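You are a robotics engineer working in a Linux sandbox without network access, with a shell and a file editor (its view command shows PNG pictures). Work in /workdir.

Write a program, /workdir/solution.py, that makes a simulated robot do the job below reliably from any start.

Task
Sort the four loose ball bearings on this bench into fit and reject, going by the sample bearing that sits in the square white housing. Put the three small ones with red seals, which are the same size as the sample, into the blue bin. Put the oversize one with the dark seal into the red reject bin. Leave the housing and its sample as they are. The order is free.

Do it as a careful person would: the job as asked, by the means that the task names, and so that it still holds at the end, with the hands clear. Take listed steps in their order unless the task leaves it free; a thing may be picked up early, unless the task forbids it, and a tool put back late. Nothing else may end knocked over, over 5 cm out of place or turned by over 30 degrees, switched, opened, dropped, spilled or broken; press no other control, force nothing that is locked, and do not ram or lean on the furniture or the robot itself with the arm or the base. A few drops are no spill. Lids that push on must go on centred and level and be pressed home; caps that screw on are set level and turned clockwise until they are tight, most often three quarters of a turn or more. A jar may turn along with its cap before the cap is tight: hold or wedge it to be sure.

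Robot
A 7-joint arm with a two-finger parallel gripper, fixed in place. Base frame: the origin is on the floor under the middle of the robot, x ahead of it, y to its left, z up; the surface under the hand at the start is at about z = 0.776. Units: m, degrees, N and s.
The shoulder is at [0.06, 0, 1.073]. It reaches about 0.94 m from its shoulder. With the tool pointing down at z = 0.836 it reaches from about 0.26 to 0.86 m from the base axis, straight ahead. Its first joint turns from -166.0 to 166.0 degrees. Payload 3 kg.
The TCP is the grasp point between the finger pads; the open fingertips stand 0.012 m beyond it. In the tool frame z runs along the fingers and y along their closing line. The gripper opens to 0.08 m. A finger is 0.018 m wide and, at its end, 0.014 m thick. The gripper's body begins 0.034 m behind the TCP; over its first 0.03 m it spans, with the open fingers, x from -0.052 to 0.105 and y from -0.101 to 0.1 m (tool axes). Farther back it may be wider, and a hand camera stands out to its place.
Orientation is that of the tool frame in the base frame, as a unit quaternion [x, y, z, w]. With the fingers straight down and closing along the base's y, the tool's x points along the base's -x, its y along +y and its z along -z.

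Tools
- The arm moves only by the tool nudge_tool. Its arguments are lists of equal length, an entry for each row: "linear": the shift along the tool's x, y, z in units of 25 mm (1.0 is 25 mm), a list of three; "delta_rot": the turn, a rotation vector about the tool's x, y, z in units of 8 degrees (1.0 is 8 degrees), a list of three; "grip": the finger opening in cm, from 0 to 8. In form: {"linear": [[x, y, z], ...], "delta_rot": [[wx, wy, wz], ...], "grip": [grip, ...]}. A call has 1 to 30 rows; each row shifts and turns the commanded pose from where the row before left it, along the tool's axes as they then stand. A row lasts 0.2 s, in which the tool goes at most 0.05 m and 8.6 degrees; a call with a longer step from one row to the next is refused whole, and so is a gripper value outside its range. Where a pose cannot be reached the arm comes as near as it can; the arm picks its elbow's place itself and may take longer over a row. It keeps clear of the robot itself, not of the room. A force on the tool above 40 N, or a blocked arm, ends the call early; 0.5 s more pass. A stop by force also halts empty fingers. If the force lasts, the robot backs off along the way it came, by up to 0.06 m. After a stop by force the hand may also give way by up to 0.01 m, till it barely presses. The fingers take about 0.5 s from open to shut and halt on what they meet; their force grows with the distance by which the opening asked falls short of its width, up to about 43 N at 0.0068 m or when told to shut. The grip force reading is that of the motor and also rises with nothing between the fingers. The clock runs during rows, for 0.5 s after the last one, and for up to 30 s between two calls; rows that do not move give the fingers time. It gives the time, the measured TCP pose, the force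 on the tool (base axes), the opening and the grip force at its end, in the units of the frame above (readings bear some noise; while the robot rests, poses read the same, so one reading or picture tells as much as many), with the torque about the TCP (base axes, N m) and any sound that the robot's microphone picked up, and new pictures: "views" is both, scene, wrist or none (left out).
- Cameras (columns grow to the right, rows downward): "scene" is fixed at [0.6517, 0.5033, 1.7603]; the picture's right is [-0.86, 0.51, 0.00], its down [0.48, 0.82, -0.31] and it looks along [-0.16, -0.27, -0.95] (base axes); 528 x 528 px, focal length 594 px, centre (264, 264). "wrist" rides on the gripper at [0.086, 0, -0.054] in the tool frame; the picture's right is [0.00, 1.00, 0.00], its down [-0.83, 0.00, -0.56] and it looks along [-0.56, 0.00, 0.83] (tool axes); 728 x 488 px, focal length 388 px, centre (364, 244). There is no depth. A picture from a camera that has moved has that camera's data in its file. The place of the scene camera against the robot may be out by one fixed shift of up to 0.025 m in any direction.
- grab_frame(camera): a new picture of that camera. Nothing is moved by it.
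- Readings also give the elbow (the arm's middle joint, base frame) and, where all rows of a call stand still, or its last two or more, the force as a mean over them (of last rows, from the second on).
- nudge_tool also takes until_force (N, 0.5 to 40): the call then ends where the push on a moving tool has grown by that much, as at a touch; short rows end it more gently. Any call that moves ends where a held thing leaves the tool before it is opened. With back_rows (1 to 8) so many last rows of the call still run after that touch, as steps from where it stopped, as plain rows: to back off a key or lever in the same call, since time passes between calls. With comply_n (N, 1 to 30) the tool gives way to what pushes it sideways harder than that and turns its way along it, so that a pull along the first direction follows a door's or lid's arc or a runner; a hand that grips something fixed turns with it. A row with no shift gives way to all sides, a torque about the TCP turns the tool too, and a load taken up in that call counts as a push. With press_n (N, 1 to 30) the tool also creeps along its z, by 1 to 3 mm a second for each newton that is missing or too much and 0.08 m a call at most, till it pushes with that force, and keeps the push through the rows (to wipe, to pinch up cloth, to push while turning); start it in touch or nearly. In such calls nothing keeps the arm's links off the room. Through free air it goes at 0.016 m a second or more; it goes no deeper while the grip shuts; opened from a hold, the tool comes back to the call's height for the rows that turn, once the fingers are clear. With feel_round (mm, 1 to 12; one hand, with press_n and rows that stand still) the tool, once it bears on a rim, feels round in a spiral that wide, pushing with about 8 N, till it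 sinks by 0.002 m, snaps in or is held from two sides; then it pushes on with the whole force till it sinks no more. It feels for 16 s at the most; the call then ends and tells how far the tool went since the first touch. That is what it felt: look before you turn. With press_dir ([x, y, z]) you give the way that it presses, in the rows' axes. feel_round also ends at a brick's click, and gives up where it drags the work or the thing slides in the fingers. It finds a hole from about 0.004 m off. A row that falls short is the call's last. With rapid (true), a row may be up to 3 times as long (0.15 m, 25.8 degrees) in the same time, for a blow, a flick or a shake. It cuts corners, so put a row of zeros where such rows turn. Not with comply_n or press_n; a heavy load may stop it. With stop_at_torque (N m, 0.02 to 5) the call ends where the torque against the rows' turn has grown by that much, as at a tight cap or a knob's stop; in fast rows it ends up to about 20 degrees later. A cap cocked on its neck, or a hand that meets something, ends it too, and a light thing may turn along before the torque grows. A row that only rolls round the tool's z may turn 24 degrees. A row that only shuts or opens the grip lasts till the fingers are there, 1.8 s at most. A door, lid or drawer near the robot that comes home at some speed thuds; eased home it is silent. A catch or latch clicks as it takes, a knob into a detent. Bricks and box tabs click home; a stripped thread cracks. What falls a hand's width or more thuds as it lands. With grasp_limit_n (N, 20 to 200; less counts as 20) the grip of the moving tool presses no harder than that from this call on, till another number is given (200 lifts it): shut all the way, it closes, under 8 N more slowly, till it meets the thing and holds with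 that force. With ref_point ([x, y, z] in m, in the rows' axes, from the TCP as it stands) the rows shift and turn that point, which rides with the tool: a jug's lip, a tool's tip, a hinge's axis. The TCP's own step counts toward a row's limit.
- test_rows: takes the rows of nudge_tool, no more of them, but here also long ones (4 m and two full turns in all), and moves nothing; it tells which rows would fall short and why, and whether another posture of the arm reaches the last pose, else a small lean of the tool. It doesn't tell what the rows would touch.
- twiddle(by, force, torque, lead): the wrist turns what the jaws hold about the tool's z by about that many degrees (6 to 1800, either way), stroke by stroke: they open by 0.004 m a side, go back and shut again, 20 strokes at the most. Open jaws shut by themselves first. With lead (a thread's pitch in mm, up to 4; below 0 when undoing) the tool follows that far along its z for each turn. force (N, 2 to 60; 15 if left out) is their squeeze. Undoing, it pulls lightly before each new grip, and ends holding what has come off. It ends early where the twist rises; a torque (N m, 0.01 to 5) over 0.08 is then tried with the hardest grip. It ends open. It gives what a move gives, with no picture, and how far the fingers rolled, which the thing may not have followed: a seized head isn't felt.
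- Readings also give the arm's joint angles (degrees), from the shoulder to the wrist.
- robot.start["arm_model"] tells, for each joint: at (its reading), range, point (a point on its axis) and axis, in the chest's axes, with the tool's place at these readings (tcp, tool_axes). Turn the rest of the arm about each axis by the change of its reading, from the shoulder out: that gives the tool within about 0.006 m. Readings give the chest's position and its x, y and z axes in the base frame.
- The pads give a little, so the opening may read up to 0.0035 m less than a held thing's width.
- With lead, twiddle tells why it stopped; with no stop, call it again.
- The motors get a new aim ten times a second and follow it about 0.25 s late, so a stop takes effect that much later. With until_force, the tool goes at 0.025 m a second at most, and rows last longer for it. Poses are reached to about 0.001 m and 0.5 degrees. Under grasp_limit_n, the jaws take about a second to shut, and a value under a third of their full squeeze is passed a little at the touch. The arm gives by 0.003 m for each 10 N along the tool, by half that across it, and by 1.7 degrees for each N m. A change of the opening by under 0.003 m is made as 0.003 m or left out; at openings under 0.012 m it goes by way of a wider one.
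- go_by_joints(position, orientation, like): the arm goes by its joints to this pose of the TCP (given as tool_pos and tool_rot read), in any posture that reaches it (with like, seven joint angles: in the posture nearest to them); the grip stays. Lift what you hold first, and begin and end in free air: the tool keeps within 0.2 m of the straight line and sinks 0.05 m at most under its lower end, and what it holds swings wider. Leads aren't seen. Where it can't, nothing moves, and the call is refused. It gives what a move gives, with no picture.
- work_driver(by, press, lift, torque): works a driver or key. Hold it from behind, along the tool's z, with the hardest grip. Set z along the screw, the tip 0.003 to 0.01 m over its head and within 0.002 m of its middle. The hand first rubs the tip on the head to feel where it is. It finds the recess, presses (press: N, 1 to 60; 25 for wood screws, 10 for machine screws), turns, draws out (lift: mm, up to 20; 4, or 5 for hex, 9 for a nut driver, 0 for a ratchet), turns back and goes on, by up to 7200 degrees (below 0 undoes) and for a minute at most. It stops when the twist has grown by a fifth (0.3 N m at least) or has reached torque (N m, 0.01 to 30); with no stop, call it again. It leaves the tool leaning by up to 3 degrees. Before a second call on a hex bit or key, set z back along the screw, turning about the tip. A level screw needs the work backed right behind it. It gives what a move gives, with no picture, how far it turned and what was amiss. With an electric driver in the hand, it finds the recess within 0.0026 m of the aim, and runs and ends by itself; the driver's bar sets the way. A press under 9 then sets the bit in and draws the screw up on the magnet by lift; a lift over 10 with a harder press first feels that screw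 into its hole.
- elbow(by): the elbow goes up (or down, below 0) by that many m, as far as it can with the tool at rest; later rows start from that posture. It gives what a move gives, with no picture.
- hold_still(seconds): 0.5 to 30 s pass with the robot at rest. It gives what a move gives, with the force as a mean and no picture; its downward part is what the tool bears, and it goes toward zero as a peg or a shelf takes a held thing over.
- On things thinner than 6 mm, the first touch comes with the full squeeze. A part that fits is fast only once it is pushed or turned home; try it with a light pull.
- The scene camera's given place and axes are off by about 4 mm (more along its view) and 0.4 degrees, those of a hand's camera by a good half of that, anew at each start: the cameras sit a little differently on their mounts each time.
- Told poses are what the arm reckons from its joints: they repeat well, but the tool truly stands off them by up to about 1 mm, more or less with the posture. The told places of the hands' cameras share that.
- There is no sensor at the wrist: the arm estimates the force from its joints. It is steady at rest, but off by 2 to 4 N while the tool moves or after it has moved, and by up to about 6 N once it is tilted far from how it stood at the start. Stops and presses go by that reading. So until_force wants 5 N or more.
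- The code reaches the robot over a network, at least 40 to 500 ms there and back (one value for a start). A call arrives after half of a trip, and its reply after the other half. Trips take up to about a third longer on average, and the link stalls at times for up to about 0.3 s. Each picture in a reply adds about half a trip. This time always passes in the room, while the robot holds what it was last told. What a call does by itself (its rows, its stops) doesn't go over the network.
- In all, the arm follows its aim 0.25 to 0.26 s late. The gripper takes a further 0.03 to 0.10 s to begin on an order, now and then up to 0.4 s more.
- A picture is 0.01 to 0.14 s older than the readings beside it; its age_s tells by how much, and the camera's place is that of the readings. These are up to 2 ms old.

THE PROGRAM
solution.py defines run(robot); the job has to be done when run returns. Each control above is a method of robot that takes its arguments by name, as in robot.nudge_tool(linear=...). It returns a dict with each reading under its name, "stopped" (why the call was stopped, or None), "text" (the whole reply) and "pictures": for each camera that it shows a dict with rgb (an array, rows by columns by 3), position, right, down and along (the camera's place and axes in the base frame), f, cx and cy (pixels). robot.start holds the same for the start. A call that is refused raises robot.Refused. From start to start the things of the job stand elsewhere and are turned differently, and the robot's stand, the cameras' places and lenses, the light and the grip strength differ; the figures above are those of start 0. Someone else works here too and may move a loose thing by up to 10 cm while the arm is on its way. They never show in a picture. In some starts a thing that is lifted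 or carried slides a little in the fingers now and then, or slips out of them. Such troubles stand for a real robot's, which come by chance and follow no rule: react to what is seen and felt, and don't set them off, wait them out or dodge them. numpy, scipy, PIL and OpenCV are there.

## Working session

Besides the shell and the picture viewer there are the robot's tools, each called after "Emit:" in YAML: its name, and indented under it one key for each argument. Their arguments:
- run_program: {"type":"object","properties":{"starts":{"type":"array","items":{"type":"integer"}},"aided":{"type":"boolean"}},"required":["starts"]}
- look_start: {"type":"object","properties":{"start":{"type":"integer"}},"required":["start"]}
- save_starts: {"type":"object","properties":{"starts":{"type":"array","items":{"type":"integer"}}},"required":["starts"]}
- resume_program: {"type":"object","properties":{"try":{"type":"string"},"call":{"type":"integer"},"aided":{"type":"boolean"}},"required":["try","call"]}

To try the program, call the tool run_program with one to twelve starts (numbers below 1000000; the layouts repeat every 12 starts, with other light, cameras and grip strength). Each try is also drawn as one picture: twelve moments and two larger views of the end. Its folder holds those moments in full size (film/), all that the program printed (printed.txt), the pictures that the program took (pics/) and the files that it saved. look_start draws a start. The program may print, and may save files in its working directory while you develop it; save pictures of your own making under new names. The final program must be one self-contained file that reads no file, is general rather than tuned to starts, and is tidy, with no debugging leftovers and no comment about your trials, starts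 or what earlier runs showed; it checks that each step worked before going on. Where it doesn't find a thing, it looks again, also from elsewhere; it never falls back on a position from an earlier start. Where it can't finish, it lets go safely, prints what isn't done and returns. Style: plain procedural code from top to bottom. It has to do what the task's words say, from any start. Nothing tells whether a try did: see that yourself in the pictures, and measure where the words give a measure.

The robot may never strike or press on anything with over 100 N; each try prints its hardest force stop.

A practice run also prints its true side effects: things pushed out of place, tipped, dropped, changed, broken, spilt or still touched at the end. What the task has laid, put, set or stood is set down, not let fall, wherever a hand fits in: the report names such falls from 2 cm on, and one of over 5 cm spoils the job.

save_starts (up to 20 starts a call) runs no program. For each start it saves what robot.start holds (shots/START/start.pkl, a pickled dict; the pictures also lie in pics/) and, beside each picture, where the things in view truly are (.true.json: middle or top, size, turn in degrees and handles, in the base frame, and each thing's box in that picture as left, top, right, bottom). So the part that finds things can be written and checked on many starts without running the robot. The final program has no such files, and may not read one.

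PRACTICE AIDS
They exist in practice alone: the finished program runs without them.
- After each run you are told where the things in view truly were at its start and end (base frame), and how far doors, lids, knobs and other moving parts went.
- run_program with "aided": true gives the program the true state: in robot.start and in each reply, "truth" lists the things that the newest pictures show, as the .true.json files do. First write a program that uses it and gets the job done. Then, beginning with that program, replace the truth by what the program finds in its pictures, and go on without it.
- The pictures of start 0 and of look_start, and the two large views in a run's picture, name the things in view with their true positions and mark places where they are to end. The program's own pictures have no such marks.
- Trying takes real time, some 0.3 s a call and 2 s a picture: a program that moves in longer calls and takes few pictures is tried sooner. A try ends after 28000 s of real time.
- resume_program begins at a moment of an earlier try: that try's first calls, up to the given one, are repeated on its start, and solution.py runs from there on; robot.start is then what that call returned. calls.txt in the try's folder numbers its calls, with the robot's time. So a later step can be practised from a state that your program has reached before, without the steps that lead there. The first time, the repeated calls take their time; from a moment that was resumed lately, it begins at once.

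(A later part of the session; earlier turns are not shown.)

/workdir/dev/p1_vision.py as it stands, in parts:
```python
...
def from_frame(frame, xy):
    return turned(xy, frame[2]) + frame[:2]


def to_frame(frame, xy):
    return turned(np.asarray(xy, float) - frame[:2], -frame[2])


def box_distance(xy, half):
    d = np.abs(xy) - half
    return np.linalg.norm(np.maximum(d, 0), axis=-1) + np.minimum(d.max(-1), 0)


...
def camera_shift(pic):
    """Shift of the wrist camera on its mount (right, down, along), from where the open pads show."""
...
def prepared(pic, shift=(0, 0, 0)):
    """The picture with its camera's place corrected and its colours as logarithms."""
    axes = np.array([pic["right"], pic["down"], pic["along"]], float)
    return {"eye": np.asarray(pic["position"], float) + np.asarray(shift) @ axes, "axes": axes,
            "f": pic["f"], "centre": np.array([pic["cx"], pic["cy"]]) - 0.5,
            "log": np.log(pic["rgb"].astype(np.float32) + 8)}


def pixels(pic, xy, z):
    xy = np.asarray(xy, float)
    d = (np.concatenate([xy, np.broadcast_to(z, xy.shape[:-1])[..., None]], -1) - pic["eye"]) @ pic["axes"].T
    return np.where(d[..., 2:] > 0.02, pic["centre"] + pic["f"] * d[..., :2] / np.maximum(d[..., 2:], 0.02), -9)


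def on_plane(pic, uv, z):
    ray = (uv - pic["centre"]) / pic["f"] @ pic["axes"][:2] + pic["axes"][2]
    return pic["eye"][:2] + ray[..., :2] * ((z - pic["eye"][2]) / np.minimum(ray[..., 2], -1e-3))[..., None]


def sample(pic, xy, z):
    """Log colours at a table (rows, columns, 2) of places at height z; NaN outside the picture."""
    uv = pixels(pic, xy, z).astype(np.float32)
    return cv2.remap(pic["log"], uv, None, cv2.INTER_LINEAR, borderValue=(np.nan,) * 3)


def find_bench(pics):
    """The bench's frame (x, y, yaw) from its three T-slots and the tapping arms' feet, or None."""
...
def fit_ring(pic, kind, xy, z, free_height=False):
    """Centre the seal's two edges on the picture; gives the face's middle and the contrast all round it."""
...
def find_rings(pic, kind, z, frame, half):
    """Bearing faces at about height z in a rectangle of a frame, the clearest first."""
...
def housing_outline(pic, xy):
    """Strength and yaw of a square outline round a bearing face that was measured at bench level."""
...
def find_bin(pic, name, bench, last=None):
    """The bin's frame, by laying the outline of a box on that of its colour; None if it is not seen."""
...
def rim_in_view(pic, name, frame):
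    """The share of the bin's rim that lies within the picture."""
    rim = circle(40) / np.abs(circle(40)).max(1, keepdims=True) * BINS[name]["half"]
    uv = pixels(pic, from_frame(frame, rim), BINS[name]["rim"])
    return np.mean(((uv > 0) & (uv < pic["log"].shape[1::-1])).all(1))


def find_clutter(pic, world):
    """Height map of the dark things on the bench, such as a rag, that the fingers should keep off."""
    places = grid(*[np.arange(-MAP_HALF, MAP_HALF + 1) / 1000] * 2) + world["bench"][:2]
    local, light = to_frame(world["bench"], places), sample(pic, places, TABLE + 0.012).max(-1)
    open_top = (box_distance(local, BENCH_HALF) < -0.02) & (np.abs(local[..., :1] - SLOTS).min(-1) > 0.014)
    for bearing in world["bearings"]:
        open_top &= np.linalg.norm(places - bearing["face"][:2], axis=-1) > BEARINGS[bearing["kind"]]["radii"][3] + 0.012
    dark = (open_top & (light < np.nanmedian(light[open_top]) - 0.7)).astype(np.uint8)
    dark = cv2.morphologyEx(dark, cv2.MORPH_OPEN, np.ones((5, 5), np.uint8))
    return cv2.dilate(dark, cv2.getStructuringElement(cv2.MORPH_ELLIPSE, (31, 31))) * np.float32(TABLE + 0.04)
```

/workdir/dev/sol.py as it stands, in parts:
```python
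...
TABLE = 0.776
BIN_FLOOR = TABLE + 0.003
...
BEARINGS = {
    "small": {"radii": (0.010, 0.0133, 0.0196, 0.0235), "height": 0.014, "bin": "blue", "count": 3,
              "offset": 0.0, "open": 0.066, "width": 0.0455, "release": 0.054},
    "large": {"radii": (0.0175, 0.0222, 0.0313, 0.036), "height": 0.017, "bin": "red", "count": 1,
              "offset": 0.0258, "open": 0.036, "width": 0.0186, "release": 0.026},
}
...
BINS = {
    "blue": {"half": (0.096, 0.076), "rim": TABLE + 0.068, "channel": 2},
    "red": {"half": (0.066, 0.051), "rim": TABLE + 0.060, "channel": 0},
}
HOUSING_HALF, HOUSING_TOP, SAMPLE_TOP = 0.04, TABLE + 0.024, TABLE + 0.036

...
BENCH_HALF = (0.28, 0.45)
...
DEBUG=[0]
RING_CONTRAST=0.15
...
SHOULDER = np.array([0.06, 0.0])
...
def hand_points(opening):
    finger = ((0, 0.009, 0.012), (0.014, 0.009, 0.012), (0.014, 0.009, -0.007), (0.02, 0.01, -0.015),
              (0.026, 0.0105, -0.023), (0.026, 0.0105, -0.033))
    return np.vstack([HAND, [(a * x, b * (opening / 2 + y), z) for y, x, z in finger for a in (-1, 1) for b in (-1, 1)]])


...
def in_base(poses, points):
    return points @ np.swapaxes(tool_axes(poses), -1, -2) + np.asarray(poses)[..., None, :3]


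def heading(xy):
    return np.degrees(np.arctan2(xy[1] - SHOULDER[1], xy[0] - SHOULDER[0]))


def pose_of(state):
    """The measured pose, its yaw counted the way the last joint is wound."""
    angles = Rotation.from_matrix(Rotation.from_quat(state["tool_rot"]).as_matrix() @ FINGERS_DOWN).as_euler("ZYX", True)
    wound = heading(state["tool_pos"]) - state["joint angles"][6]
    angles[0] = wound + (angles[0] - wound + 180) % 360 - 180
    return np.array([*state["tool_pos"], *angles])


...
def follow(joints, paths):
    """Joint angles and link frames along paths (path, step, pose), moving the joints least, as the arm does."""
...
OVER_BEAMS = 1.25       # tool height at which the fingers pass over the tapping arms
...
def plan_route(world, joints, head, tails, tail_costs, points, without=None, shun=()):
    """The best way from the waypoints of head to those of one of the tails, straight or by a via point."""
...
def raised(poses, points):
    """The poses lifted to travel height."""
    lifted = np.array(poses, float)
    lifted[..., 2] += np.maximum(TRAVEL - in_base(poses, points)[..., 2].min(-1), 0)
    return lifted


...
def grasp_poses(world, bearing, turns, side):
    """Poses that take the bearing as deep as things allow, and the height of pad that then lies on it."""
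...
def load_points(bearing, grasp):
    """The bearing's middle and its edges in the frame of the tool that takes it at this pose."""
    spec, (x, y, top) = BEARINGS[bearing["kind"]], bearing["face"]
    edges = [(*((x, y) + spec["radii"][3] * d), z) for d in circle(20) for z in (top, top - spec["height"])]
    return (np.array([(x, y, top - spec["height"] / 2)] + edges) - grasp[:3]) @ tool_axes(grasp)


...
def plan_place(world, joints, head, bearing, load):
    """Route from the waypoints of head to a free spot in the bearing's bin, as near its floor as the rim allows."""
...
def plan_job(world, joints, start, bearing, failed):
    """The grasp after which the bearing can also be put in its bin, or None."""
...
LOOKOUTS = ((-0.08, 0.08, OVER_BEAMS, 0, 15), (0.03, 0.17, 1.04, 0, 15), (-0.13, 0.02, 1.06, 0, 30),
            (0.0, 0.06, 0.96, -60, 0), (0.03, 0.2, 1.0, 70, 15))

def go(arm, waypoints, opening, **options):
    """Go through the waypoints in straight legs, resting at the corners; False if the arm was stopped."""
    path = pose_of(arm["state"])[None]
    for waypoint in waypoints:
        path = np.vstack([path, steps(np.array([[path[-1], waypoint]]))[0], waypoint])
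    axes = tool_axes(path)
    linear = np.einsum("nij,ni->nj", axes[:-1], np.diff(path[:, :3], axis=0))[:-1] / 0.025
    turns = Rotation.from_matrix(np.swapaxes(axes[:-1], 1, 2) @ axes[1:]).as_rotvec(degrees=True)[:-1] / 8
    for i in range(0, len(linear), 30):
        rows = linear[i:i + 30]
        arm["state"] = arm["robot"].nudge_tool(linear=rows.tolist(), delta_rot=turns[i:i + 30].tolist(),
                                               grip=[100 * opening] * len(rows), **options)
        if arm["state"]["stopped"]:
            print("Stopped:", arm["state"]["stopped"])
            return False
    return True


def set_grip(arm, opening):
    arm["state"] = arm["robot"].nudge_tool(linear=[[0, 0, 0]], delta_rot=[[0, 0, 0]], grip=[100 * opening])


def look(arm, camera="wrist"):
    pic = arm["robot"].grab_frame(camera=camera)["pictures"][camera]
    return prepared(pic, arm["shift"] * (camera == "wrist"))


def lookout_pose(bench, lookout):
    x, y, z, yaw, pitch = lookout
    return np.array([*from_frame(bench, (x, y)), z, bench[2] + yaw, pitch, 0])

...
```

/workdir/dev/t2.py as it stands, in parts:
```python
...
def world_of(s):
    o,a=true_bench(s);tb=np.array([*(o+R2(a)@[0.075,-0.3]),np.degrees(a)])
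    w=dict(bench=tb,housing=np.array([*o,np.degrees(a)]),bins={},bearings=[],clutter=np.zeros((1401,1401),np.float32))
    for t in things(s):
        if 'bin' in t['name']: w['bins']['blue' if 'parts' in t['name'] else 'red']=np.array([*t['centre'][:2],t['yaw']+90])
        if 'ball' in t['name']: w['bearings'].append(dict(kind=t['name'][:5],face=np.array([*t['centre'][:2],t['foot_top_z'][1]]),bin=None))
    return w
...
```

View /tmp/m.png

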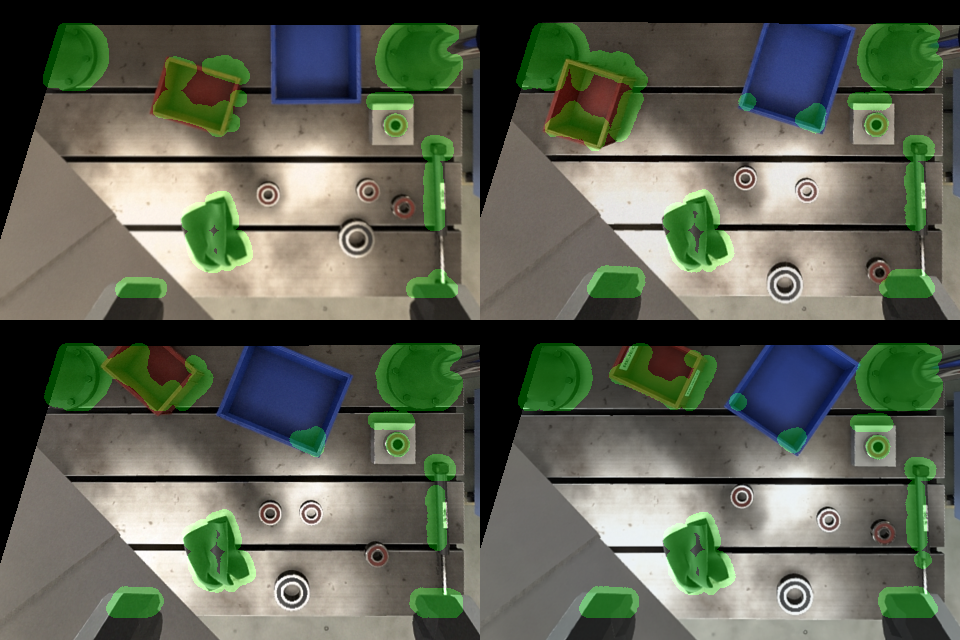

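```bash
cd /workdir/dev; python3 - <<'E'
s=open('p1_vision.py').read()
s=s.replace("""    for bearing in world["bearings"]:
        open_top &=""","""    open_top &= pixels(pic, places, TABLE + 0.012)[..., 1] < pic["centre"][1] + 95   # lower down are the fingers
    for bearing in world["bearings"]:
        open_top &=""")
open('p1_vision.py','w').write(s)
s=open('p0_head.py').read()
s=s.replace("HOUSING_HALF, HOUSING_TOP,","RING_CONTRAST = 0.2   # least contrast of a seal against its rings\nHOUSING_HALF, HOUSING_TOP,")
open('p0_head.py','w').write(s)
E
cat > build.sh <<'E'
cd /workdir/dev; (cat p0_head.py; printf 'DEBUG=[0]\n'; cat p1_vision.py p2_plan.py p3_move.py; cat ${1:-p4_job.py} 2>/dev/null) > sol.py
E
cat >> p3_move.py <<'E'


def travel(arm, world, pose):
    """Take the empty hand to a pose in free air, first rising clear of the bins; False if it did not get there."""
    here, points = pose_of(arm["state"]), hand_points(WIDE)
    if np.all(np.abs(here - pose) < (0.004, 0.004, 0.004, 1, 1, 1)):
        return True
    head = np.array([here, raised(here, points)])
    plan = plan_route(world, arm["state"]["joint angles"], head, pose[None, None], np.zeros(1), points)
    return plan is not None and go(arm, plan["route"][1:], WIDE)


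def postures(pose):
    """Joint angles for a pose high over the bench, with the elbow swung more and more to either side."""
    for swing in (0, 30, -30, 60, -60):
        guess = (heading(pose) + swing, -10, -swing, 110, 0, 85, heading(pose) - pose[3])
        yield follow(guess, np.tile(pose, (1, 8, 1)))[0][0, -1]
E
sed -i 's/^def go(arm/WIDE = 0.08\n\n\ndef go(arm/' p3_move.py
cat > p4_job.py <<'E'


# ---------------------------------------------------------------- finding the things

def first_look(arm):
    """Rise over the tapping arms and find the bench; gives what is known of the room, or None."""
    start = arm["state"]["pictures"]
    bench = find_bench([prepared(start["scene"]), prepared(start["wrist"], arm["shift"])])
    high = pose_of(arm["state"])
    high[2] = max(high[2], OVER_BEAMS)
    go(arm, [high], WIDE)
    for turn in (0, 40, -40):
        if bench is None:
            go(arm, [high + (0, 0, 0, turn, 0, 0)], WIDE)
            bench = find_bench([look(arm, "scene"), look(arm)])
    if bench is None:
        return None
    world = {"bench": bench, "housing": None, "bins": {}, "bearings": [], "clutter": None, "failed": [], "unseen": []}
    for _ in range(2):
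        if travel(arm, world, lookout_pose(world["bench"], LOOKOUTS[0])):
            closer = find_bench([look(arm)])
            if closer is not None:
                change, world["bench"] = np.linalg.norm(closer[:2] - world["bench"][:2]), closer
                if change < 0.03:
                    break
    return world


def bin_at(world, xy):
    for name, frame in world["bins"].items():
        if box_distance(to_frame(frame, xy), BINS[name]["half"]) < 0:
            return name
    return None


def set_bin(world, name, frame):
    """Note where a bin stands now; what lies in it has gone along."""
    last = world["bins"].get(name)
    if last is not None:
        frame[2] = last[2] + (frame[2] - last[2] + 90) % 180 - 90
        for bearing in world["bearings"]:
            if bearing["bin"] == name:
                bearing["face"][:2] = from_frame(frame, to_frame(last, bearing["face"][:2]))
    world["bins"][name] = frame


def is_sample(pic, world, xy):
    """Whether a small face, measured at bench level, belongs to the bearing in the square housing."""
    strength, frame = housing_outline(pic, xy)
    if strength > 0.3 and bin_at(world, xy) is None:
        world["housing"] = frame
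    return world["housing"] is not None and np.linalg.norm(frame[:2] - world["housing"][:2]) < 0.02


def bearings_in(pic, world):
    """The bearings that a picture shows on the bench and in the bins, without the sample."""
    found = []
    for kind, spec in BEARINGS.items():
        for xy, _ in find_rings(pic, kind, TABLE + spec["height"], world["bench"], np.add(BENCH_HALF, 0.05)):
            name = bin_at(world, xy)
            z = (BIN_FLOOR if name else TABLE) + spec["height"]
            face = np.array([*on_plane(pic, pixels(pic, xy, TABLE + spec["height"]), z), z])
            if not is_sample(pic, world, xy) and is_new(face, found):
                found.append({"kind": kind, "face": face, "bin": name})
    return found


def is_new(face, bearings):
    return all(np.linalg.norm(face[:2] - other["face"][:2]) > 0.022 for other in bearings)


def unsorted(bearings):
    return [b for b in bearings if b["bin"] != BEARINGS[b["kind"]]["bin"]]


def missing(bearings, kind):
    return BEARINGS[kind]["count"] - sum(b["kind"] == kind for b in bearings)


def survey(arm, world):
    """Look the bench over, from further places as long as something is missing; False if no look was had."""
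    seen, bins_seen, looked = [], set(), False
    remembered = [b for b in world["bearings"] if b["bin"] == BEARINGS[b["kind"]]["bin"]]
    for lookout in LOOKOUTS:
        if not travel(arm, world, lookout_pose(world["bench"], lookout)):
            continue
        pic, looked = look(arm), True
        for name in set(BINS) - bins_seen:
            frame = find_bin(pic, name, world["bench"])
            if frame is not None and rim_in_view(pic, name, frame) > 0.6:
                set_bin(world, name, frame)
                bins_seen.add(name)
        seen += [b for b in bearings_in(pic, world) if is_new(b["face"], seen)]
        for bearing in seen:
            bearing["bin"] = bin_at(world, bearing["face"][:2])
        known = list(seen)
        for bearing in remembered:
            if missing(known, bearing["kind"]) > 0 and is_new(bearing["face"], seen):
                known.append(bearing)
        world["bearings"] = known
        if world["clutter"] is None or lookout is LOOKOUTS[0]:
            world["clutter"] = find_clutter(pic, world)
        all_there = all(missing(known if unsorted(seen) else seen, kind) <= 0 for kind in BEARINGS)
        if all_there and bins_seen == set(BINS) and world["housing"] is not None:
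            break
    if DEBUG: print("survey t%.0f" % arm["state"]["t"], LOOKOUTS.index(lookout), len(seen), [(b["kind"][0], b["bin"], *np.round(b["face"][:2], 3).tolist()) for b in world["bearings"]], {k: np.round(v, 3).tolist() for k, v in world["bins"].items()})
    return looked


def close_look(arm, world, bearing):
    """Measure the bearing's face from just above it; False if it is not there."""
    pic, kind, face = look(arm), bearing["kind"], bearing["face"]
    for xy, _ in find_rings(pic, kind, face[2], np.array([*face[:2], 0]), (0.025, 0.025)):
        if np.linalg.norm(xy - face[:2]) < 0.015:
            free, contrast = fit_ring(pic, kind, xy, face[2], free_height=True)
            if DEBUG: print("  close", np.round((xy - face[:2]) * 1000, 1), "dz %.1f c %.2f" % ((free[2] - face[2]) * 1000, contrast))
            bearing["face"] = free if free[2] > face[2] + 0.005 and contrast > RING_CONTRAST else np.array([*xy, face[2]])
            return True
    return False


# ---------------------------------------------------------------- the job

def holds(arm, bearing):
    return abs(arm["state"]["grip_width"] - BEARINGS[bearing["kind"]]["width"]) < 0.005


def choose_job(arm, world):
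    """The next bearing and the plan for it, with the arm brought into the plan's first posture."""
    home = lookout_pose(world["bench"], LOOKOUTS[0])

    def trouble(bearing):
        tries = sum(np.linalg.norm(pose[:2] - bearing["face"][:2]) < 0.04 for pose in world["failed"])
        return tries + np.linalg.norm(bearing["face"][:2] - SHOULDER)

    for bearing in sorted(unsorted(world["bearings"]), key=trouble):
        if BEARINGS[bearing["kind"]]["bin"] not in world["bins"] or trouble(bearing) > 5:
            continue
        for joints in postures(home):
            plan = plan_job(world, joints, home, bearing, world["failed"])
            if plan is None:
                continue
            if not travel(arm, world, home):
                return None
            if np.abs(joints - arm["state"]["joint angles"]).max() > 6:
                arm["state"] = arm["robot"].go_by_joints(position=arm["state"]["tool_pos"], like=joints.tolist(),
                                                         orientation=arm["state"]["tool_rot"])
            return bearing, plan
    return None


def pick(arm, world, bearing, plan):
    """Go to the bearing and close on it; gives the poses above it and at it, or None with the hand free again."""
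    spec, (above, grasp) = BEARINGS[bearing["kind"]], plan["route"][-2:].copy()
    if not go(arm, plan["route"][1:-1], WIDE):
        world["failed"].append(grasp)
        return None
    if DEBUG: print("pick", bearing["kind"], np.round(grasp, 3), "cost %.0f" % plan["cost"], len(plan["route"]))
    if not close_look(arm, world, bearing) and is_new(bearing["face"], world["unseen"]):
        world["unseen"].append(bearing)   # moved or hidden by a wall: the next survey tells which
        if DEBUG: print("  unseen")
        return None
    grasp = grasp_poses(world, bearing, grasp[None], plan["side"])[0][0]
    above[:2] = grasp[:2]
    go(arm, [above], spec["open"])
    go(arm, [grasp], spec["open"], until_force=6)
    reached = pose_of(arm["state"])
    if DEBUG: print("  at", np.round((reached - grasp) * (1000, 1000, 1000, 1, 1, 1), 1), np.round(arm["state"]["joint angles"] - plan["joints"]))
    if reached[2] < grasp[2] + 0.004:
        set_grip(arm, 0)
        if DEBUG: print("  width", arm["state"]["grip_width"])
        if holds(arm, bearing):
            return above, reached
        set_grip(arm, spec["open"])
    world["failed"].append(grasp)
    go(arm, [above], spec["open"])
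    return None


def lower_and_release(arm, bearing, above, down, spare):
    """Lower the bearing and let it go, unless something stops it more than spare above its place."""
    release = BEARINGS[bearing["kind"]]["release"]
    go(arm, [above], 0)
    if holds(arm, bearing):
        go(arm, [down], 0, until_force=6)
    if DEBUG: print("  lowered", np.round((pose_of(arm["state"]) - down) * (1000, 1000, 1000, 1, 1, 1), 1), arm["state"]["grip_width"])
    there = holds(arm, bearing) and pose_of(arm["state"])[2] - down[2] < spare
    if there:
        set_grip(arm, release)
    go(arm, [above], release if there else 0)
    return there


def place(arm, world, bearing, above, grasp):
    """Carry the held bearing to its bin and set it down there; if that cannot be done, put it back."""
    spec, load = BEARINGS[bearing["kind"]], load_points(bearing, grasp)
    name, head = spec["bin"], np.array([grasp, above])
    for _ in range(3):
        plan = plan_place(world, arm["state"]["joint angles"], head, bearing, load)
        if plan is None:
            break
        if DEBUG: print("  place", np.round(plan["route"][-1], 3), "cost %.0f fall %.0f" % (plan["cost"], plan["fall"] * 1000), len(plan["route"]))
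        arrived = go(arm, plan["route"][1:-1], 0)
        if not holds(arm, bearing):
            return
        if arrived:
            last = world["bins"][name]
            frame = find_bin(look(arm), name, world["bench"], last)
            if DEBUG: print("  bin", None if frame is None else np.round((frame - last) * (1000, 1000, 1), 1), np.round(DEBUG[-1], 2), np.round(arm["state"]["joint angles"] - plan["joints"]))
            hover, down = plan["route"][-2:]
            if lower_and_release(arm, bearing, hover, down, max(0.035 - plan["fall"], 0.004)):
                bearing.update(bin=name, face=np.array([*in_base(down, load)[0, :2], BIN_FLOOR + spec["height"]]))
                return
            if not holds(arm, bearing):
                return
        head = pose_of(arm["state"])[None]
    points = np.vstack([hand_points(spec["release"]), load])
    back = plan_route(world, arm["state"]["joint angles"], head, above[None, None], np.zeros(1), points, bearing)
    if back is not None:
        go(arm, back["route"][1:], 0)
    lower_and_release(arm, bearing, above, grasp, np.inf)
    world["failed"].append(grasp)


def run(robot):
    arm = {"robot": robot, "state": robot.start, "shift": camera_shift(robot.start["pictures"]["wrist"])}
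    world = first_look(arm)
    if world is None:
        print("Not done: the bench was not found, so no bearing is sorted.")
        return
    survey(arm, world)
    for _ in range(24):
        job = choose_job(arm, world)
        if job is None:
            break
        held = pick(arm, world, *job)
        if held is not None:
            place(arm, world, job[0], *held)
        survey(arm, world)
    travel(arm, world, lookout_pose(world["bench"], LOOKOUTS[0]))
    for kind, spec in BEARINGS.items():
        done = sum(b["kind"] == kind and b["bin"] == spec["bin"] for b in world["bearings"])
        print("Done:" if done == spec["count"] else "Not done:", f"{done} of {spec['count']} {kind} in the {spec['bin']} bin.")
E
sh build.sh; cp sol.py ../solution.py; cat > t4.py <<'E'
from lib import *
import sol,time,sys
from t2 import world_of
np.set_printoptions(suppress=True,linewidth=200)
for s in map(int,sys.argv[1:]):
    w=world_of(s);p=sol.lookout_pose(w['bench'],sol.LOOKOUTS[0]);print('layout',s)
    for b in sorted(w['bearings'],key=lambda b:np.linalg.norm(b['face'][:2]-sol.SHOULDER)):
      for q in sol.postures(p):
        t0=time.time();j=sol.plan_job(w,q,p,b,[])
        if j is None: print('  NONE',np.round(q),'%.1fs'%(time.time()-t0));continue
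        g=j['route'][-1];pl=j['place'];e=pl['route'][-1]
        print('  %s r%.3f'%(b['kind'],np.linalg.norm(b['face'][:2]-sol.SHOULDER)),np.round(q[:3]),j['side'],'grasp',np.round([g[3]-sol.heading(g),*g[4:]]),len(j['route']),'c %.0f/%.0f'%(j['cost'],j['way']),'q4 %.0f'%j['joints'][3],'place',np.round([e[3]-sol.heading(e),*e[4:]]),len(pl['route']),'c %.0f/%.0f fall %.0f'%(pl['cost'],pl['way'],pl['fall']*1000),'%.1fs'%(time.time()-t0))
        if j['total']<30: break
      c=sol.in_base(e,sol.load_points(b,g))[0];b['face']=np.array([*c[:2],0.779+sol.BEARINGS[b['kind']]['height']]);b['bin']='x'
E
python3 t4.py 1
```

```text
layout 1
  small r0.580 [-55.  -7.   1.] 0 grasp [-34.  -5.   0.] 3 c 3/2 q4 123 place [-58.  -6. -10.] 4 c 11/5 fall 7 2.9s
  small r0.593 [-55.  -7.   1.] 0 grasp [-6.  0.  0.] 3 c 2/2 q4 117 place [-0.  0.  0.] 5 c 13/2 fall 18 2.8s
  NONE [-55.  -7.   1.  98.  -2. 104. -10.] 1.2s
  small r0.770 [-24.  -8. -27.] 0 grasp [144.   0.   0.] 5 c 5/5 q4 60 place [114. -12.  -6.] 5 c 19/6 fall 13 4.2s
  large r0.778 [-55.  -7.   1.] -1 grasp [117.  15.   0.] 5 c 7/4 q4 55 place [  2. -24. -10.] 5 c 49/12 fall 25 14.4s
  large r0.778 [-24.  -8. -27.] -1 grasp [-72. -15.   0.] 5 c 11/8 q4 75 place [  2. -24. -14.] 5 c 38/9 fall 26 8.5s
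  large r0.778 [-86.  -8.  29.] 1 grasp [-54. -20.   0.] 5 c 8/3 q4 63 place [-12. -24.   0.] 5 c 48/12 fall 33 11.5s
  large r0.778 [  6. -13. -53.] -1 grasp [117.  20.   0.] 5 c 10/6 q4 55 place [  2. -24. -10.] 5 c 51/12 fall 25 8.1s
  large r0.778 [-116.  -13.   54.] 1 grasp [-73. -20.   0.] 4 c 8/3 q4 49 place [-12. -24.   0.] 5 c 48/12 fall 33 7.4s
```

Emit:
run_program:
  starts: [0,1,2]

```text
start 0: the program ran to its end; ended at 347 s after 117 calls; force stops 0; side effects: none; picture: runs/009_start0/film.png
truly, at the start (base frame, m): small ball bearing middle [0.692, 0.186, 0.783], turned -5.0 degrees; parts bin middle [0.407, 0.274, 0.81], turned -89.0 degrees; large ball bearing middle [0.779, 0.362, 0.784], turned -32.0 degrees; reject bin middle [0.494, 0.055, 0.806], turned -17.0 degrees; small ball bearing middle [0.718, 0.457, 0.783], turned 158.0 degrees; small ball bearing middle [0.685, 0.386, 0.783], turned -173.0 degrees; second bench front tapping arm housing middle [0.609, -0.042, 1.095], turned to 0.0 degrees (shut -110.0, open 110.0); second bench rear tapping arm power switch middle [0.514, 0.549, 1.19], turned to 0.0 degrees (shut 0.0, open 90.0); first housing bearing middle [0.55, 0.43, 0.805], slid to 0.0 (shut 0.0, open 0.012); bearing housing middle [0.55, 0.43, 0.788], turned 0.0 degrees
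truly, at the end (base frame, m): small ball bearing middle [0.394, 0.246, 0.786], turned -38.0 degrees; parts bin middle [0.407, 0.274, 0.81], turned -89.0 degrees; large ball bearing middle [0.498, 0.064, 0.787], turned -26.0 degrees; reject bin middle [0.494, 0.055, 0.806], turned -17.0 degrees; small ball bearing middle [0.369, 0.304, 0.786], turned -121.0 degrees; small ball bearing middle [0.446, 0.273, 0.786], turned -126.0 degrees; second bench front tapping arm housing middle [0.609, -0.042, 1.095], turned to 0.0 degrees (shut -110.0, open 110.0); second bench rear tapping arm power switch middle [0.514, 0.549, 1.19], turned to 0.0 degrees (shut 0.0, open 90.0)
truly, parts that move: second bench front tapping arm housing turns from -110 (shut) to 110 (open) degrees: 0 at the start, 0 to 0 on the way, 0 at the end; second bench rear tapping arm power switch turns from 0 (shut) to 90 (open) degrees: 0 at the start, 0 to 0 on the way, 0 at the end; first housing bearing slides from 0 (shut) to 12 (open) mm: 0 at the start, 0 to 0 on the way, 0 at the end; second bench rear tapping arm housing turns from -110 (shut) to 110 (open) degrees: 0 at the start, 0 to 0 on the way, 0 at the end
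2. -0.  1.]
  width 0.0454
  place [ 0.382  0.304  0.805 90.     0.     6.   ] cost 8 fall 10 5
Stopped: stopped in row 4: the held thing left the tool; the commanded pose is now the measured one
survey t214 0 4 [('s', 'blue', 0.395, 0.246), ('s', 'blue', 0.447, 0.273), ('s', None, 0.718, 0.456), ('l', None, 0.781, 0.362)] {'blue': [0.408, 0.274, 0.714], 'red': [0.494, 0.055, 73.4]}
pick small [  0.718   0.456   0.792  90.    -10.      0.   ] cost 4 3
  close [-1.4 -0.6] dz 1.8 c 1.22
  at [-0.1  0.2 -0.1  0.2 -0.2 -0. ] [-2. -0.  3.  1. -3. -0.  1.]
  width 0.045
  place [ 0.383  0.305  0.805 90.     0.     6.   ] cost 8 fall 10 5
Stopped: stopped in row 12: the held thing left the tool; the commanded pose is now the measured one
survey t242 0 4 [('s', None, 0.653, 0.281), ('s', 'blue', 0.395, 0.246), ('s', 'blue', 0.447, 0.273), ('l', None, 0.781, 0.362)] {'blue': [0.408, 0.274, 0.712], 'red': [0.494, 0.054, 73.315]}
pick small [0.653 0.281 0.791 0.    0.    0.   ] cost 2 3
  close [-0.7 -0.6] dz 0.9 c 1.47
  at [ 0.2 -0.2  0.2 -0.   0.2 -0.1] [-1. -0.  0.  0. -1.  0.  0.]
  width 0.0
survey t268 0 4 [('s', None, 0.683, 0.351), ('s', 'blue', 0.395, 0.246), ('s', 'blue', 0.447, 0.273), ('l', None, 0.781, 0.362)] {'blue': [0.408, 0.274, 0.774], 'red': [0.494, 0.054, 73.205]}
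pick small [0.683 0.351 0.791 0.    0.    0.   ] cost 2 3
  close [-1.1 -0.2] dz 0.5 c 1.24
  at [-0.1  0.1  0.1  0.   0.2  0. ] [-0. -0.  0.  0. -0.  0.  0.]
  width 0.0451
  place [ 0.37   0.302  0.803 70.     0.    10.   ] cost 9 fall 9 4
  bin None [0.25 0.  ] [ -2. -14.   3.   1.   5.  13.  -2.]
  lowered [ 0.7  0.6  0.3 -0.2 -0.2 -0.2] 0.0451
survey t305 0 4 [('s', 'blue', 0.369, 0.304), ('s', 'blue', 0.394, 0.246), ('s', 'blue', 0.447, 0.273), ('l', None, 0.781, 0.362)] {'blue': [0.407, 0.274, 0.615], 'red': [0.493, 0.055, 73.262]}
pick large [  0.758   0.349   0.791 -60.      0.      0.   ] cost 2 3
  close [-0.6 -1.3] dz -1.3 c 0.74
  at [ 0.4 -0.3  0.1  0.1  0.3 -0. ] [-1. -0.  1.  1. -1. -0. -0.]
  width 0.0205
  place [ 4.80e-01  4.50e-02  8.05e-01 -5.00e+01  0.00e+00  0.00e+00] cost 5 fall 10 4
  bin [-1.7  1.3 -1.4] [0.66 0.  ] [  1. -14.  -3.   1. -10.  12.   7.]
  lowered [-0.1  0.1  0.3 -0.1 -0.3 -0. ] 0.0203
survey t347 0 4 [('s', 'blue', 0.37, 0.304), ('s', 'blue', 0.395, 0.246), ('s', 'blue', 0.447, 0.273), ('l', 'red', 0.499, 0.064)] {'blue': [0.408, 0.274, 0.608], 'red': [0.494, 0.054, 73.36]}
Done: 3 of 3 small in the blue bin.
Done: 1 of 1 large in the red bin.

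start 1: the program ran to its end; ended at 228 s after 77 calls; force stops 0; side effects: none; picture: runs/009_start1/film.png
truly, at the start (base frame, m): small ball bearing middle [0.382, -0.482, 0.783], turned -160.0 degrees; parts bin middle [0.296, -0.262, 0.81], turned 28.0 degrees; large ball bearing middle [0.585, -0.574, 0.784], turned -32.0 degrees; reject bin middle [0.067, -0.583, 0.806], turned 27.0 degrees; small ball bearing middle [0.702, -0.425, 0.783], turned 178.0 degrees; small ball bearing middle [0.486, -0.413, 0.783], turned -58.0 degrees; second bench rear tapping arm power switch middle [0.539, -0.116, 1.19], turned to 0.0 degrees (shut 0.0, open 90.0); second bench front tapping arm housing middle [0.189, -0.602, 1.095], turned to 0.0 degrees (shut -110.0, open 110.0); first housing bearing middle [0.481, -0.226, 0.805], slid to 0.0 (shut 0.0, open 0.012); second bench front tapping arm elbow middle [0.48, -0.613, 1.24], turned to -0.0 degrees (shut -77.0, open 223.0); bearing housing middle [0.481, -0.226, 0.788], turned -45.0 degrees; second bench rear tapping arm housing middle [0.69, -0.154, 1.095], turned to 0.0 degrees (shut -110.0, open 110.0); second bench front tapping arm power switch middle [0.034, -0.6, 1.19], turned to 0.0 degrees (shut 0.0, open 90.0)
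truly, at the end (base frame, m): small ball bearing middle [0.286, -0.238, 0.786], turned 152.0 degrees; parts bin middle [0.296, -0.262, 0.81], turned 28.0 degrees; large ball bearing middle [0.062, -0.563, 0.787], turned -24.0 degrees; reject bin middle [0.064, -0.58, 0.806], turned 27.0 degrees; small ball bearing middle [0.341, -0.281, 0.786], turned 128.0 degrees; small ball bearing middle [0.288, -0.31, 0.786], turned -7.0 degrees; second bench front tapping arm elbow middle [0.48, -0.613, 1.24], turned to -0.0 degrees (shut -77.0, open 223.0); second bench front tapping arm housing middle [0.189, -0.602, 1.095], turned to 0.0 degrees (shut -110.0, open 110.0); second bench rear tapping arm power switch middle [0.539, -0.116, 1.19], turned to 0.0 degrees (shut 0.0, open 90.0); second bench front tapping arm gas spring rod middle [0.451, -0.712, 1.285], turned to -0.0 degrees (shut -80.0, open 80.0); second bench front tapping arm power switch middle [0.034, -0.6, 1.19], turned to 0.0 degrees (shut 0.0, open 90.0)
truly, parts that move: second bench rear tapping arm power switch turns from 0 (shut) to 90 (open) degrees: 0 at the start, 0 to 0 on the way, 0 at the end; second bench front tapping arm housing turns from -110 (shut) to 110 (open) degrees: 0 at the start, 0 to 0 on the way, 0 at the end; first housing bearing slides from 0 (shut) to 12 (open) mm: 0 at the start, 0 to 0 on the way, 0 at the end; second bench front tapping arm elbow turns from -77 (shut) to 223 (open) degrees: -0 at the start, -0 to -0 on the way, -0 at the end; second bench rear tapping arm housing turns from -110 (shut) to 110 (open) degrees: 0 at the start, 0 to 0 on the way, 0 at the end; second bench front tapping arm power switch turns from 0 (shut) to 90 (open) degrees: 0 at the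 start, 0 to 0 on the way, 0 at the end; second bench front tapping arm gas spring rod turns from -80 (shut) to 80 (open) degrees: -0 at the start, -0 to -0 on the way, -0 at the end; second bench right drawer slides from 0 (shut) to 380 (open) mm: 0 at the start, 0 to 0 on the way, 0 at the end
None, 0.704, -0.425), ('l', None, 0.587, -0.575)] {'red': [0.067, -0.581, 116.779], 'blue': [0.296, -0.261, 117.583]}
pick small [  0.488  -0.413   0.791 -50.      0.      0.   ] cost 2 3
  close [-1.2  0.6] dz 0.3 c 1.35
  at [-0.1 -0.4  0.4 -0.2 -0.1  0. ] [-0. -0. -0.  0.  0. -0.  0.]
  width 0.0455
  place [  0.289  -0.307   0.802   0.      0.    -10.   ] cost 10 fall 7 4
Stopped: stopped in row 5: the held thing left the tool; the commanded pose is now the measured one
survey t69 0 4 [('s', None, 0.481, -0.417), ('s', 'blue', 0.287, -0.238), ('s', None, 0.704, -0.426), ('l', None, 0.587, -0.575)] {'red': [0.067, -0.582, 116.911], 'blue': [0.296, -0.261, 117.663]}
pick small [  0.481  -0.417   0.791 -50.      0.      0.   ] cost 2 3
  close [-1.4  0.4] dz 0.6 c 1.38
  at [-0.2 -0.2  0.1  0.5  0.3  0. ] [ 0. -0. -0.  0.  0.  0. -1.]
  width 0.0457
  place [  0.288  -0.307   0.802   0.      0.    -10.   ] cost 10 fall 8 4
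  bin [ 1.5 -2.  -1.5] [0.64 0.  ] [  3. -20.   4.   7.  36.  12. -30.]
  lowered [-0.9 -0.7 -0.2  0.3  0.4  0. ] 0.0457
survey t105 0 4 [('s', 'blue', 0.288, -0.237), ('s', 'blue', 0.289, -0.309), ('s', None, 0.705, -0.425), ('l', None, 0.588, -0.575)] {'red': [0.067, -0.582, 116.845], 'blue': [0.297, -0.26, 117.677]}
pick small [  0.705  -0.425   0.791 110.      0.      0.   ] cost 5 5
  close [-2.4  0.1] dz 1.7 c 1.16
  at [-0.2  0.2 -0.8 -0.  -0.1  0.1] [-2. -1.  3.  1. -3.  1.  1.]
  width 0.0455
  place [ 0.339 -0.281  0.811 60.    -6.    -6.   ] cost 19 fall 18 4
  bin [-0.  -1.6  0. ] [0.64 0.  ] [-60.   2.  62.   1.   6.  14.  -4.]
  lowered [-0.1  0.3  0.  -0.2  0.4 -0.3] 0.0455
survey t156 0 4 [('s', 'blue', 0.287, -0.237), ('s', 'blue', 0.343, -0.28), ('s', 'blue', 0.289, -0.309), ('l', None, 0.587, -0.574)] {'red': [0.067, -0.581, 116.787], 'blue': [0.296, -0.26, 117.573]}
pick large [   0.565   -0.561    0.793 -120.     -15.       0.   ] cost 7 5
  close [-1.3 -0.2] dz -0.9 c 0.79
  at [ 0.3 -0.3  0.5  0.2  0.1  0. ] [-0. -0.  0.  0.  0.  0. -0.]
  width 0.0213
  place [ 4.20e-02 -5.55e-01  8.24e-01 -1.00e+02 -2.40e+01 -1.00e+01] cost 35 fall 24 5
  bin None [0.67 0.15] [ 10. -11.  -9.   3. -19.   7.  19.]
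  lowered [ 0.3  0.4  0.2  0.4 -0.1  0.2] 0.021
survey t223 4 3 [('s', 'blue', 0.288, -0.237), ('s', 'blue', 0.343, -0.28), ('s', 'blue', 0.289, -0.309), ('l', 'red', 0.062, -0.561)] {'red': [0.064, -0.578, 116.659], 'blue': [0.297, -0.261, 117.719]}
Done: 3 of 3 small in the blue bin.
Done: 1 of 1 large in the red bin.

start 2: the program ran to its end; ended at 291 s after 89 calls; force stops 0; side effects: none; picture: runs/009_start2/film.png
truly, at the start (base frame, m): small ball bearing middle [0.528, 0.551, 0.783], turned 84.0 degrees; parts bin middle [0.292, 0.353, 0.81], turned -153.0 degrees; large ball bearing middle [0.591, 0.66, 0.784], turned -88.0 degrees; reject bin middle [0.568, 0.233, 0.806], turned 167.0 degrees; small ball bearing middle [0.507, 0.771, 0.783], turned -158.0 degrees; small ball bearing middle [0.476, 0.62, 0.783], turned 174.0 degrees; second bench front tapping arm housing middle [0.638, 0.295, 1.095], turned to 0.0 degrees (shut -110.0, open 110.0)
truly, at the end (base frame, m): small ball bearing middle [0.29, 0.326, 0.786], turned 76.0 degrees; parts bin middle [0.292, 0.353, 0.81], turned -153.0 degrees; large ball bearing middle [0.561, 0.216, 0.787], turned -104.0 degrees; reject bin middle [0.568, 0.233, 0.806], turned 167.0 degrees; small ball bearing middle [0.348, 0.34, 0.786], turned 174.0 degrees; small ball bearing middle [0.303, 0.389, 0.786], turned 178.0 degrees; second bench front tapping arm elbow middle [0.648, 0.586, 1.24], turned to -0.0 degrees (shut -77.0, open 223.0); second bench front tapping arm housing middle [0.638, 0.295, 1.095], turned to 0.0 degrees (shut -110.0, open 110.0); second bench rear tapping arm power switch middle [0.152, 0.645, 1.19], turned to 0.0 degrees (shut 0.0,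 open 90.0); second bench front tapping arm gas spring rod middle [0.747, 0.557, 1.285], turned to -0.0 degrees (shut -80.0, open 80.0)
truly, parts that move: second bench front tapping arm housing turns from -110 (shut) to 110 (open) degrees: 0 at the start, 0 to 0 on the way, 0 at the end; second bench front tapping arm elbow turns from -77 (shut) to 223 (open) degrees: -0 at the start, -0 to -0 on the way, -0 at the end; second bench rear tapping arm power switch turns from 0 (shut) to 90 (open) degrees: 0 at the start, 0 to 0 on the way, 0 at the end; second bench front tapping arm gas spring rod turns from -80 (shut) to 80 (open) degrees: -0 at the start, -0 to -0 on the way, -0 at the end; first housing bearing slides from 0 (shut) to 12 (open) mm: 0 at the start, 0 to 0 on the way, 0 at the end; second bench rear tapping arm housing turns from -110 (shut) to 110 (open) degrees: 0 at the start, 0 to 0 on the way, 0 at the end; second bench right drawer slides from 0 (shut) to 380 (open) mm: 0 at the start, 0 to 0 on the way, 0 at the end; second bench left drawer slides from 0 (shut) to 380 (open) mm: 0 at the start, 0 to 0 on the way, 0 at the end
504, 0.776), ('l', None, 0.589, 0.664)] {'red': [0.565, 0.235, 76.904], 'blue': [0.291, 0.356, 117.282]}
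pick small [ 0.474  0.623  0.791 50.     0.     0.   ] cost 2 3
  close [ 2.1 -2.5] dz 0.0 c 1.18
  at [ 1.   0.2  0.4  0.1 -0.  -0.3] [-2. -0.  2.  0. -2.  0.  1.]
  width 0.0
survey t104 0 4 [('s', 'blue', 0.287, 0.328), ('s', None, 0.49, 0.691), ('s', None, 0.504, 0.776), ('l', None, 0.589, 0.664)] {'red': [0.565, 0.235, 76.973], 'blue': [0.291, 0.356, 117.27]}
pick small [  0.49    0.691   0.792  30.    -10.      0.   ] cost 4 3
  close [ 2.8 -2.6] dz 0.4 c 1.10
  at [ 0.1 -0.5  0.1  0.1 -0.2 -0.1] [-1. -1.  2.  1. -3. -1.  1.]
  width 0.0463
  place [ 0.307  0.391  0.805 30.     0.     6.   ] cost 7 fall 10 4
  bin [ 1.7 -0.4 -0.3] [0.61 0.  ] [  1. -14.  -1.   1.  -1.  12.   2.]
  lowered [ 0.4 -0.4 -0.2  0.1  0.1 -0. ] 0.0463
survey t145 0 4 [('s', 'blue', 0.287, 0.328), ('s', 'blue', 0.3, 0.392), ('s', None, 0.504, 0.776), ('l', None, 0.589, 0.664)] {'red': [0.564, 0.235, 77.05], 'blue': [0.291, 0.356, 117.254]}
pick large [  0.575   0.686   0.794 210.     25.      0.   ] cost 13 5
  unseen
survey t178 0 4 [('s', 'blue', 0.287, 0.328), ('s', 'blue', 0.3, 0.391), ('s', None, 0.504, 0.776), ('l', None, 0.589, 0.664)] {'red': [0.565, 0.235, 76.99], 'blue': [0.291, 0.355, 117.258]}
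pick large [  0.574   0.685   0.794 210.     25.      0.   ] cost 13 5
  at [-0.3 -0.4  0.2  0.1 -0.   0.1] [-1.  0.  2.  0. -2.  1.  1.]
  width 0.0192
  place [  0.556   0.243   0.809 190.     12.      0.   ] cost 12 fall 12 4
  bin [ 3.9 -1.4  0.2] [0.68 0.  ] [  5. -11.  -6.   6.  -9.  -5.   9.]
  lowered [ 0.  -0.6 -0.5 -0.2  0.1  0.2] 0.019
survey t238 0 4 [('s', 'blue', 0.287, 0.328), ('s', 'blue', 0.3, 0.392), ('s', None, 0.504, 0.776), ('l', 'red', 0.559, 0.219)] {'red': [0.565, 0.235, 77.018], 'blue': [0.291, 0.355, 117.336]}
pick small [  0.504   0.776   0.794 250.     45.      0.   ] cost 24 4
  close [ 2.8 -4.9] dz 0.6 c 0.75
  at [-0.3  1.  -0.1  0.1  0.2  0.1] [-1. -1.  0.  2. -2. -1.  1.]
  width 0.0454
  place [  0.347   0.346   0.808 230.     30.     20.   ] cost 17 fall 13 4
  bin [ 2.8 -3.   0. ] [0.44 0.  ] [ -2. -16.   1.   7.  22.  -0. -27.]
  lowered [ 0.4  0.3  0.3 -0.  -0.2  0.1] 0.0454
survey t290 0 4 [('s', 'blue', 0.346, 0.342), ('s', 'blue', 0.287, 0.328), ('s', 'blue', 0.3, 0.391), ('l', 'red', 0.558, 0.219)] {'red': [0.564, 0.235, 76.998], 'blue': [0.29, 0.355, 117.32]}
Done: 3 of 3 small in the blue bin.
Done: 1 of 1 large in the red bin.
```

```bash
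cd /workdir; grep -v survey runs/009_start0/printed.txt | cut -c1-130 | head -50; ls runs/009_start2/pics | tr '\n' ' '; ls runs/009_start1/pics | tr '\n' ' '; tail -32 runs/009_start1/calls.txt | cut -c1-150
```

```text
pick small [  0.694   0.186   0.793 -30.    -15.      0.   ] cost 7 3
  close [-0.4 -0.6] dz 1.1 c 1.21
  at [-0.3 -0.3  0.2 -0.2 -0.3 -0.1] [-0. -0.  0.  0. -1. -0.  1.]
  width 0.0462
  place [  0.398   0.245   0.804 -50.     -6.    -10.   ] cost 7 fall 8 4
Stopped: stopped in row 4: the held thing left the tool; the commanded pose is now the measured one
pick small [  0.693   0.186   0.793 -30.    -15.      0.   ] cost 7 3
  close [-0.5 -0. ] dz 0.6 c 1.18
  at [-0.1  0.4 -0.1 -0.  -0.2 -0.3] [-1. -0.  1. -0. -3.  0.  2.]
  width 0.0461
  place [  0.446   0.301   0.805 -50.      0.     10.   ] cost 8 fall 9 4
Stopped: stopped in row 4: the held thing left the tool; the commanded pose is now the measured one
pick small [  0.695   0.188   0.793 -30.    -15.      0.   ] cost 7 3
  close [-1.  -0.6] dz 0.9 c 1.22
  at [ 0.1  0.1 -0.1 -0.1 -0.2  0. ] [-2. -0.  2.  0. -4.  0.  3.]
  width 0.0451
  place [  0.446   0.301   0.805 -50.      0.     10.   ] cost 8 fall 9 4
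Stopped: stopped in row 4: the held thing left the tool; the commanded pose is now the measured one
pick small [  0.695   0.184   0.793 -30.    -15.      0.   ] cost 8 3
  close [-0.9 -0.1] dz 0.5 c 1.19
  at [-0.1 -0.2 -0.1  0.3 -0.2 -0. ] [-3. -0.  3.  0. -5. -0.  3.]
  width 0.045
  place [  0.397   0.245   0.803 -50.     -6.    -10.   ] cost 8 fall 8 4
  bin [ 0.3 -1.8 -1.3] [0.33 0.  ] [ -0. -14.   1.   0.   2.  13.  -3.]
  lowered [0.3 0.6 0.2 0.  0.1 0.3] 0.045
pick small [ 0.687  0.386  0.791 10.     0.     0.   ] cost 2 3
  close [-1.  -0.3] dz 0.6 c 1.07
  at [ 0.4 -0.5 -0.1 -0.2 -0.   0.1] [-0. -0.  0.  0. -0. -0.  0.]
  width 0.0461
  place [ 0.384  0.302  0.802 60.     0.    10.   ] cost 8 fall 8 5
Stopped: stopped in row 5: the held thing left the tool; the commanded pose is now the measured one
pick small [ 0.685  0.388  0.791 10.     0.     0.   ] cost 2 3
  close [-0.9 -0.6] dz 0.6 c 1.14
  at [-0.5 -0.4  1.1 -0.1 -0.2 -0. ] [-1. -1.  2.  1. -2. -1.  1.]
  width 0.0461
  place [  0.444   0.275   0.805  70.      0.    -10.   ] cost 9 fall 10 4
  bin [  1.6   0.6 178.2] [0.68 0.  ] [ -1. -14.   4.   3.  14.  10. -12.]
  lowered [-1.1 -0.5 -0.2  0.2  0.1  0.3] 0.0451
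pick small [  0.72    0.457   0.792  90.    -10.      0.   ] cost 4 3
  close [-1.8  0. ] dz 1.8 c 1.15
  at [-0.6  0.2 -0.4 -0.1  0.1  0.2] [-1. -0.  2.  1. -2. -0.  1.]
  width 0.0454
  place [ 0.382  0.304  0.805 90.     0.     6.   ] cost 8 fall 10 5
Stopped: stopped in row 4: the held thing left the tool; the commanded pose is now the measured one
pick small [  0.718   0.456   0.792  90.    -10.      0.   ] cost 4 3
  close [-1.4 -0.6] dz 1.8 c 1.22
  at [-0.1  0.2 -0.1  0.2 -0.2 -0. ] [-2. -0.  3.  1. -3. -0.  1.]
  width 0.045
  place [ 0.383  0.305  0.805 90.     0.     6.   ] cost 8 fall 10 5
Stopped: stopped in row 12: the held thing left the tool; the commanded pose is now the measured one
000_scene.json 000_scene.png 000_wrist.json 000_wrist.png 004_wrist.json 004_wrist.png 006_wrist.json 006_wrist.png 010_wrist.json 010_wrist.png 018_wrist.json 018_wrist.png 026_wrist.json 026_wrist.png 030_wrist.json 030_wrist.png 039_wrist.json 039_wrist.png 042_wrist.json 042_wrist.png 051_wrist.json 051_wrist.png 054_wrist.json 054_wrist.png 061_wrist.json 061_wrist.png 069_wrist.json 069_wrist.png 075_wrist.json 075_wrist.png 079_wrist.json 079_wrist.png 085_wrist.json 085_wrist.png 091_wrist.json 091_wrist.png 100_wrist.json 100_wrist.png 105_wrist.json 105_wrist.png 111_wrist.json 111_wrist.png 119_wrist.json 119_wrist.png 000_scene.json 000_scene.png 000_wrist.json 000_wrist.png 003_wrist.json 003_wrist.png 004_wrist.json 004_wrist.png 009_wrist.json 009_wrist.png 016_wrist.json 016_wrist.png 024_wrist.json 024_wrist.png 028_wrist.json 028_wrist.png 036_wrist.json 036_wrist.png 039_wrist.json 039_wrist.png 046_wrist.json 046_wrist.png 054_wrist.json 054_wrist.png 060_wrist.json 060_wrist.png 067_wrist.json 067_wrist.png 074_wrist.json 074_wrist.png 078_wrist.json 078_wrist.png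 085_wrist.json 085_wrist.png 093_wrist.json 093_wrist.png 095_wrist.json 095_wrist.png 098_wrist.json 098_wrist.png 100_wrist.json 100_wrist.png 46 133.8 s nudge_tool
47 135.3 s nudge_tool
48 143.4 s nudge_tool
49 143.5 s grab_frame
50 145.1 s nudge_tool
51 148.6 s nudge_tool
52 149.7 s nudge_tool
53 151.2 s nudge_tool
54 156.2 s nudge_tool
55 156.4 s grab_frame
56 169.9 s go_by_joints
57 176.3 s nudge_tool
58 176.4 s grab_frame
59 177.8 s nudge_tool
60 182.0 s nudge_tool
61 183.0 s nudge_tool
62 191.6 s nudge_tool
63 191.7 s grab_frame
64 193.5 s nudge_tool
65 197.2 s nudge_tool
66 198.2 s nudge_tool
67 199.4 s nudge_tool
68 206.8 s nudge_tool
69 208.0 s nudge_tool
70 208.1 s grab_frame
71 214.9 s nudge_tool
72 215.1 s grab_frame
73 218.6 s nudge_tool
74 218.7 s grab_frame
75 223.4 s nudge_tool
76 223.6 s grab_frame
77 228.0 s nudge_tool
```

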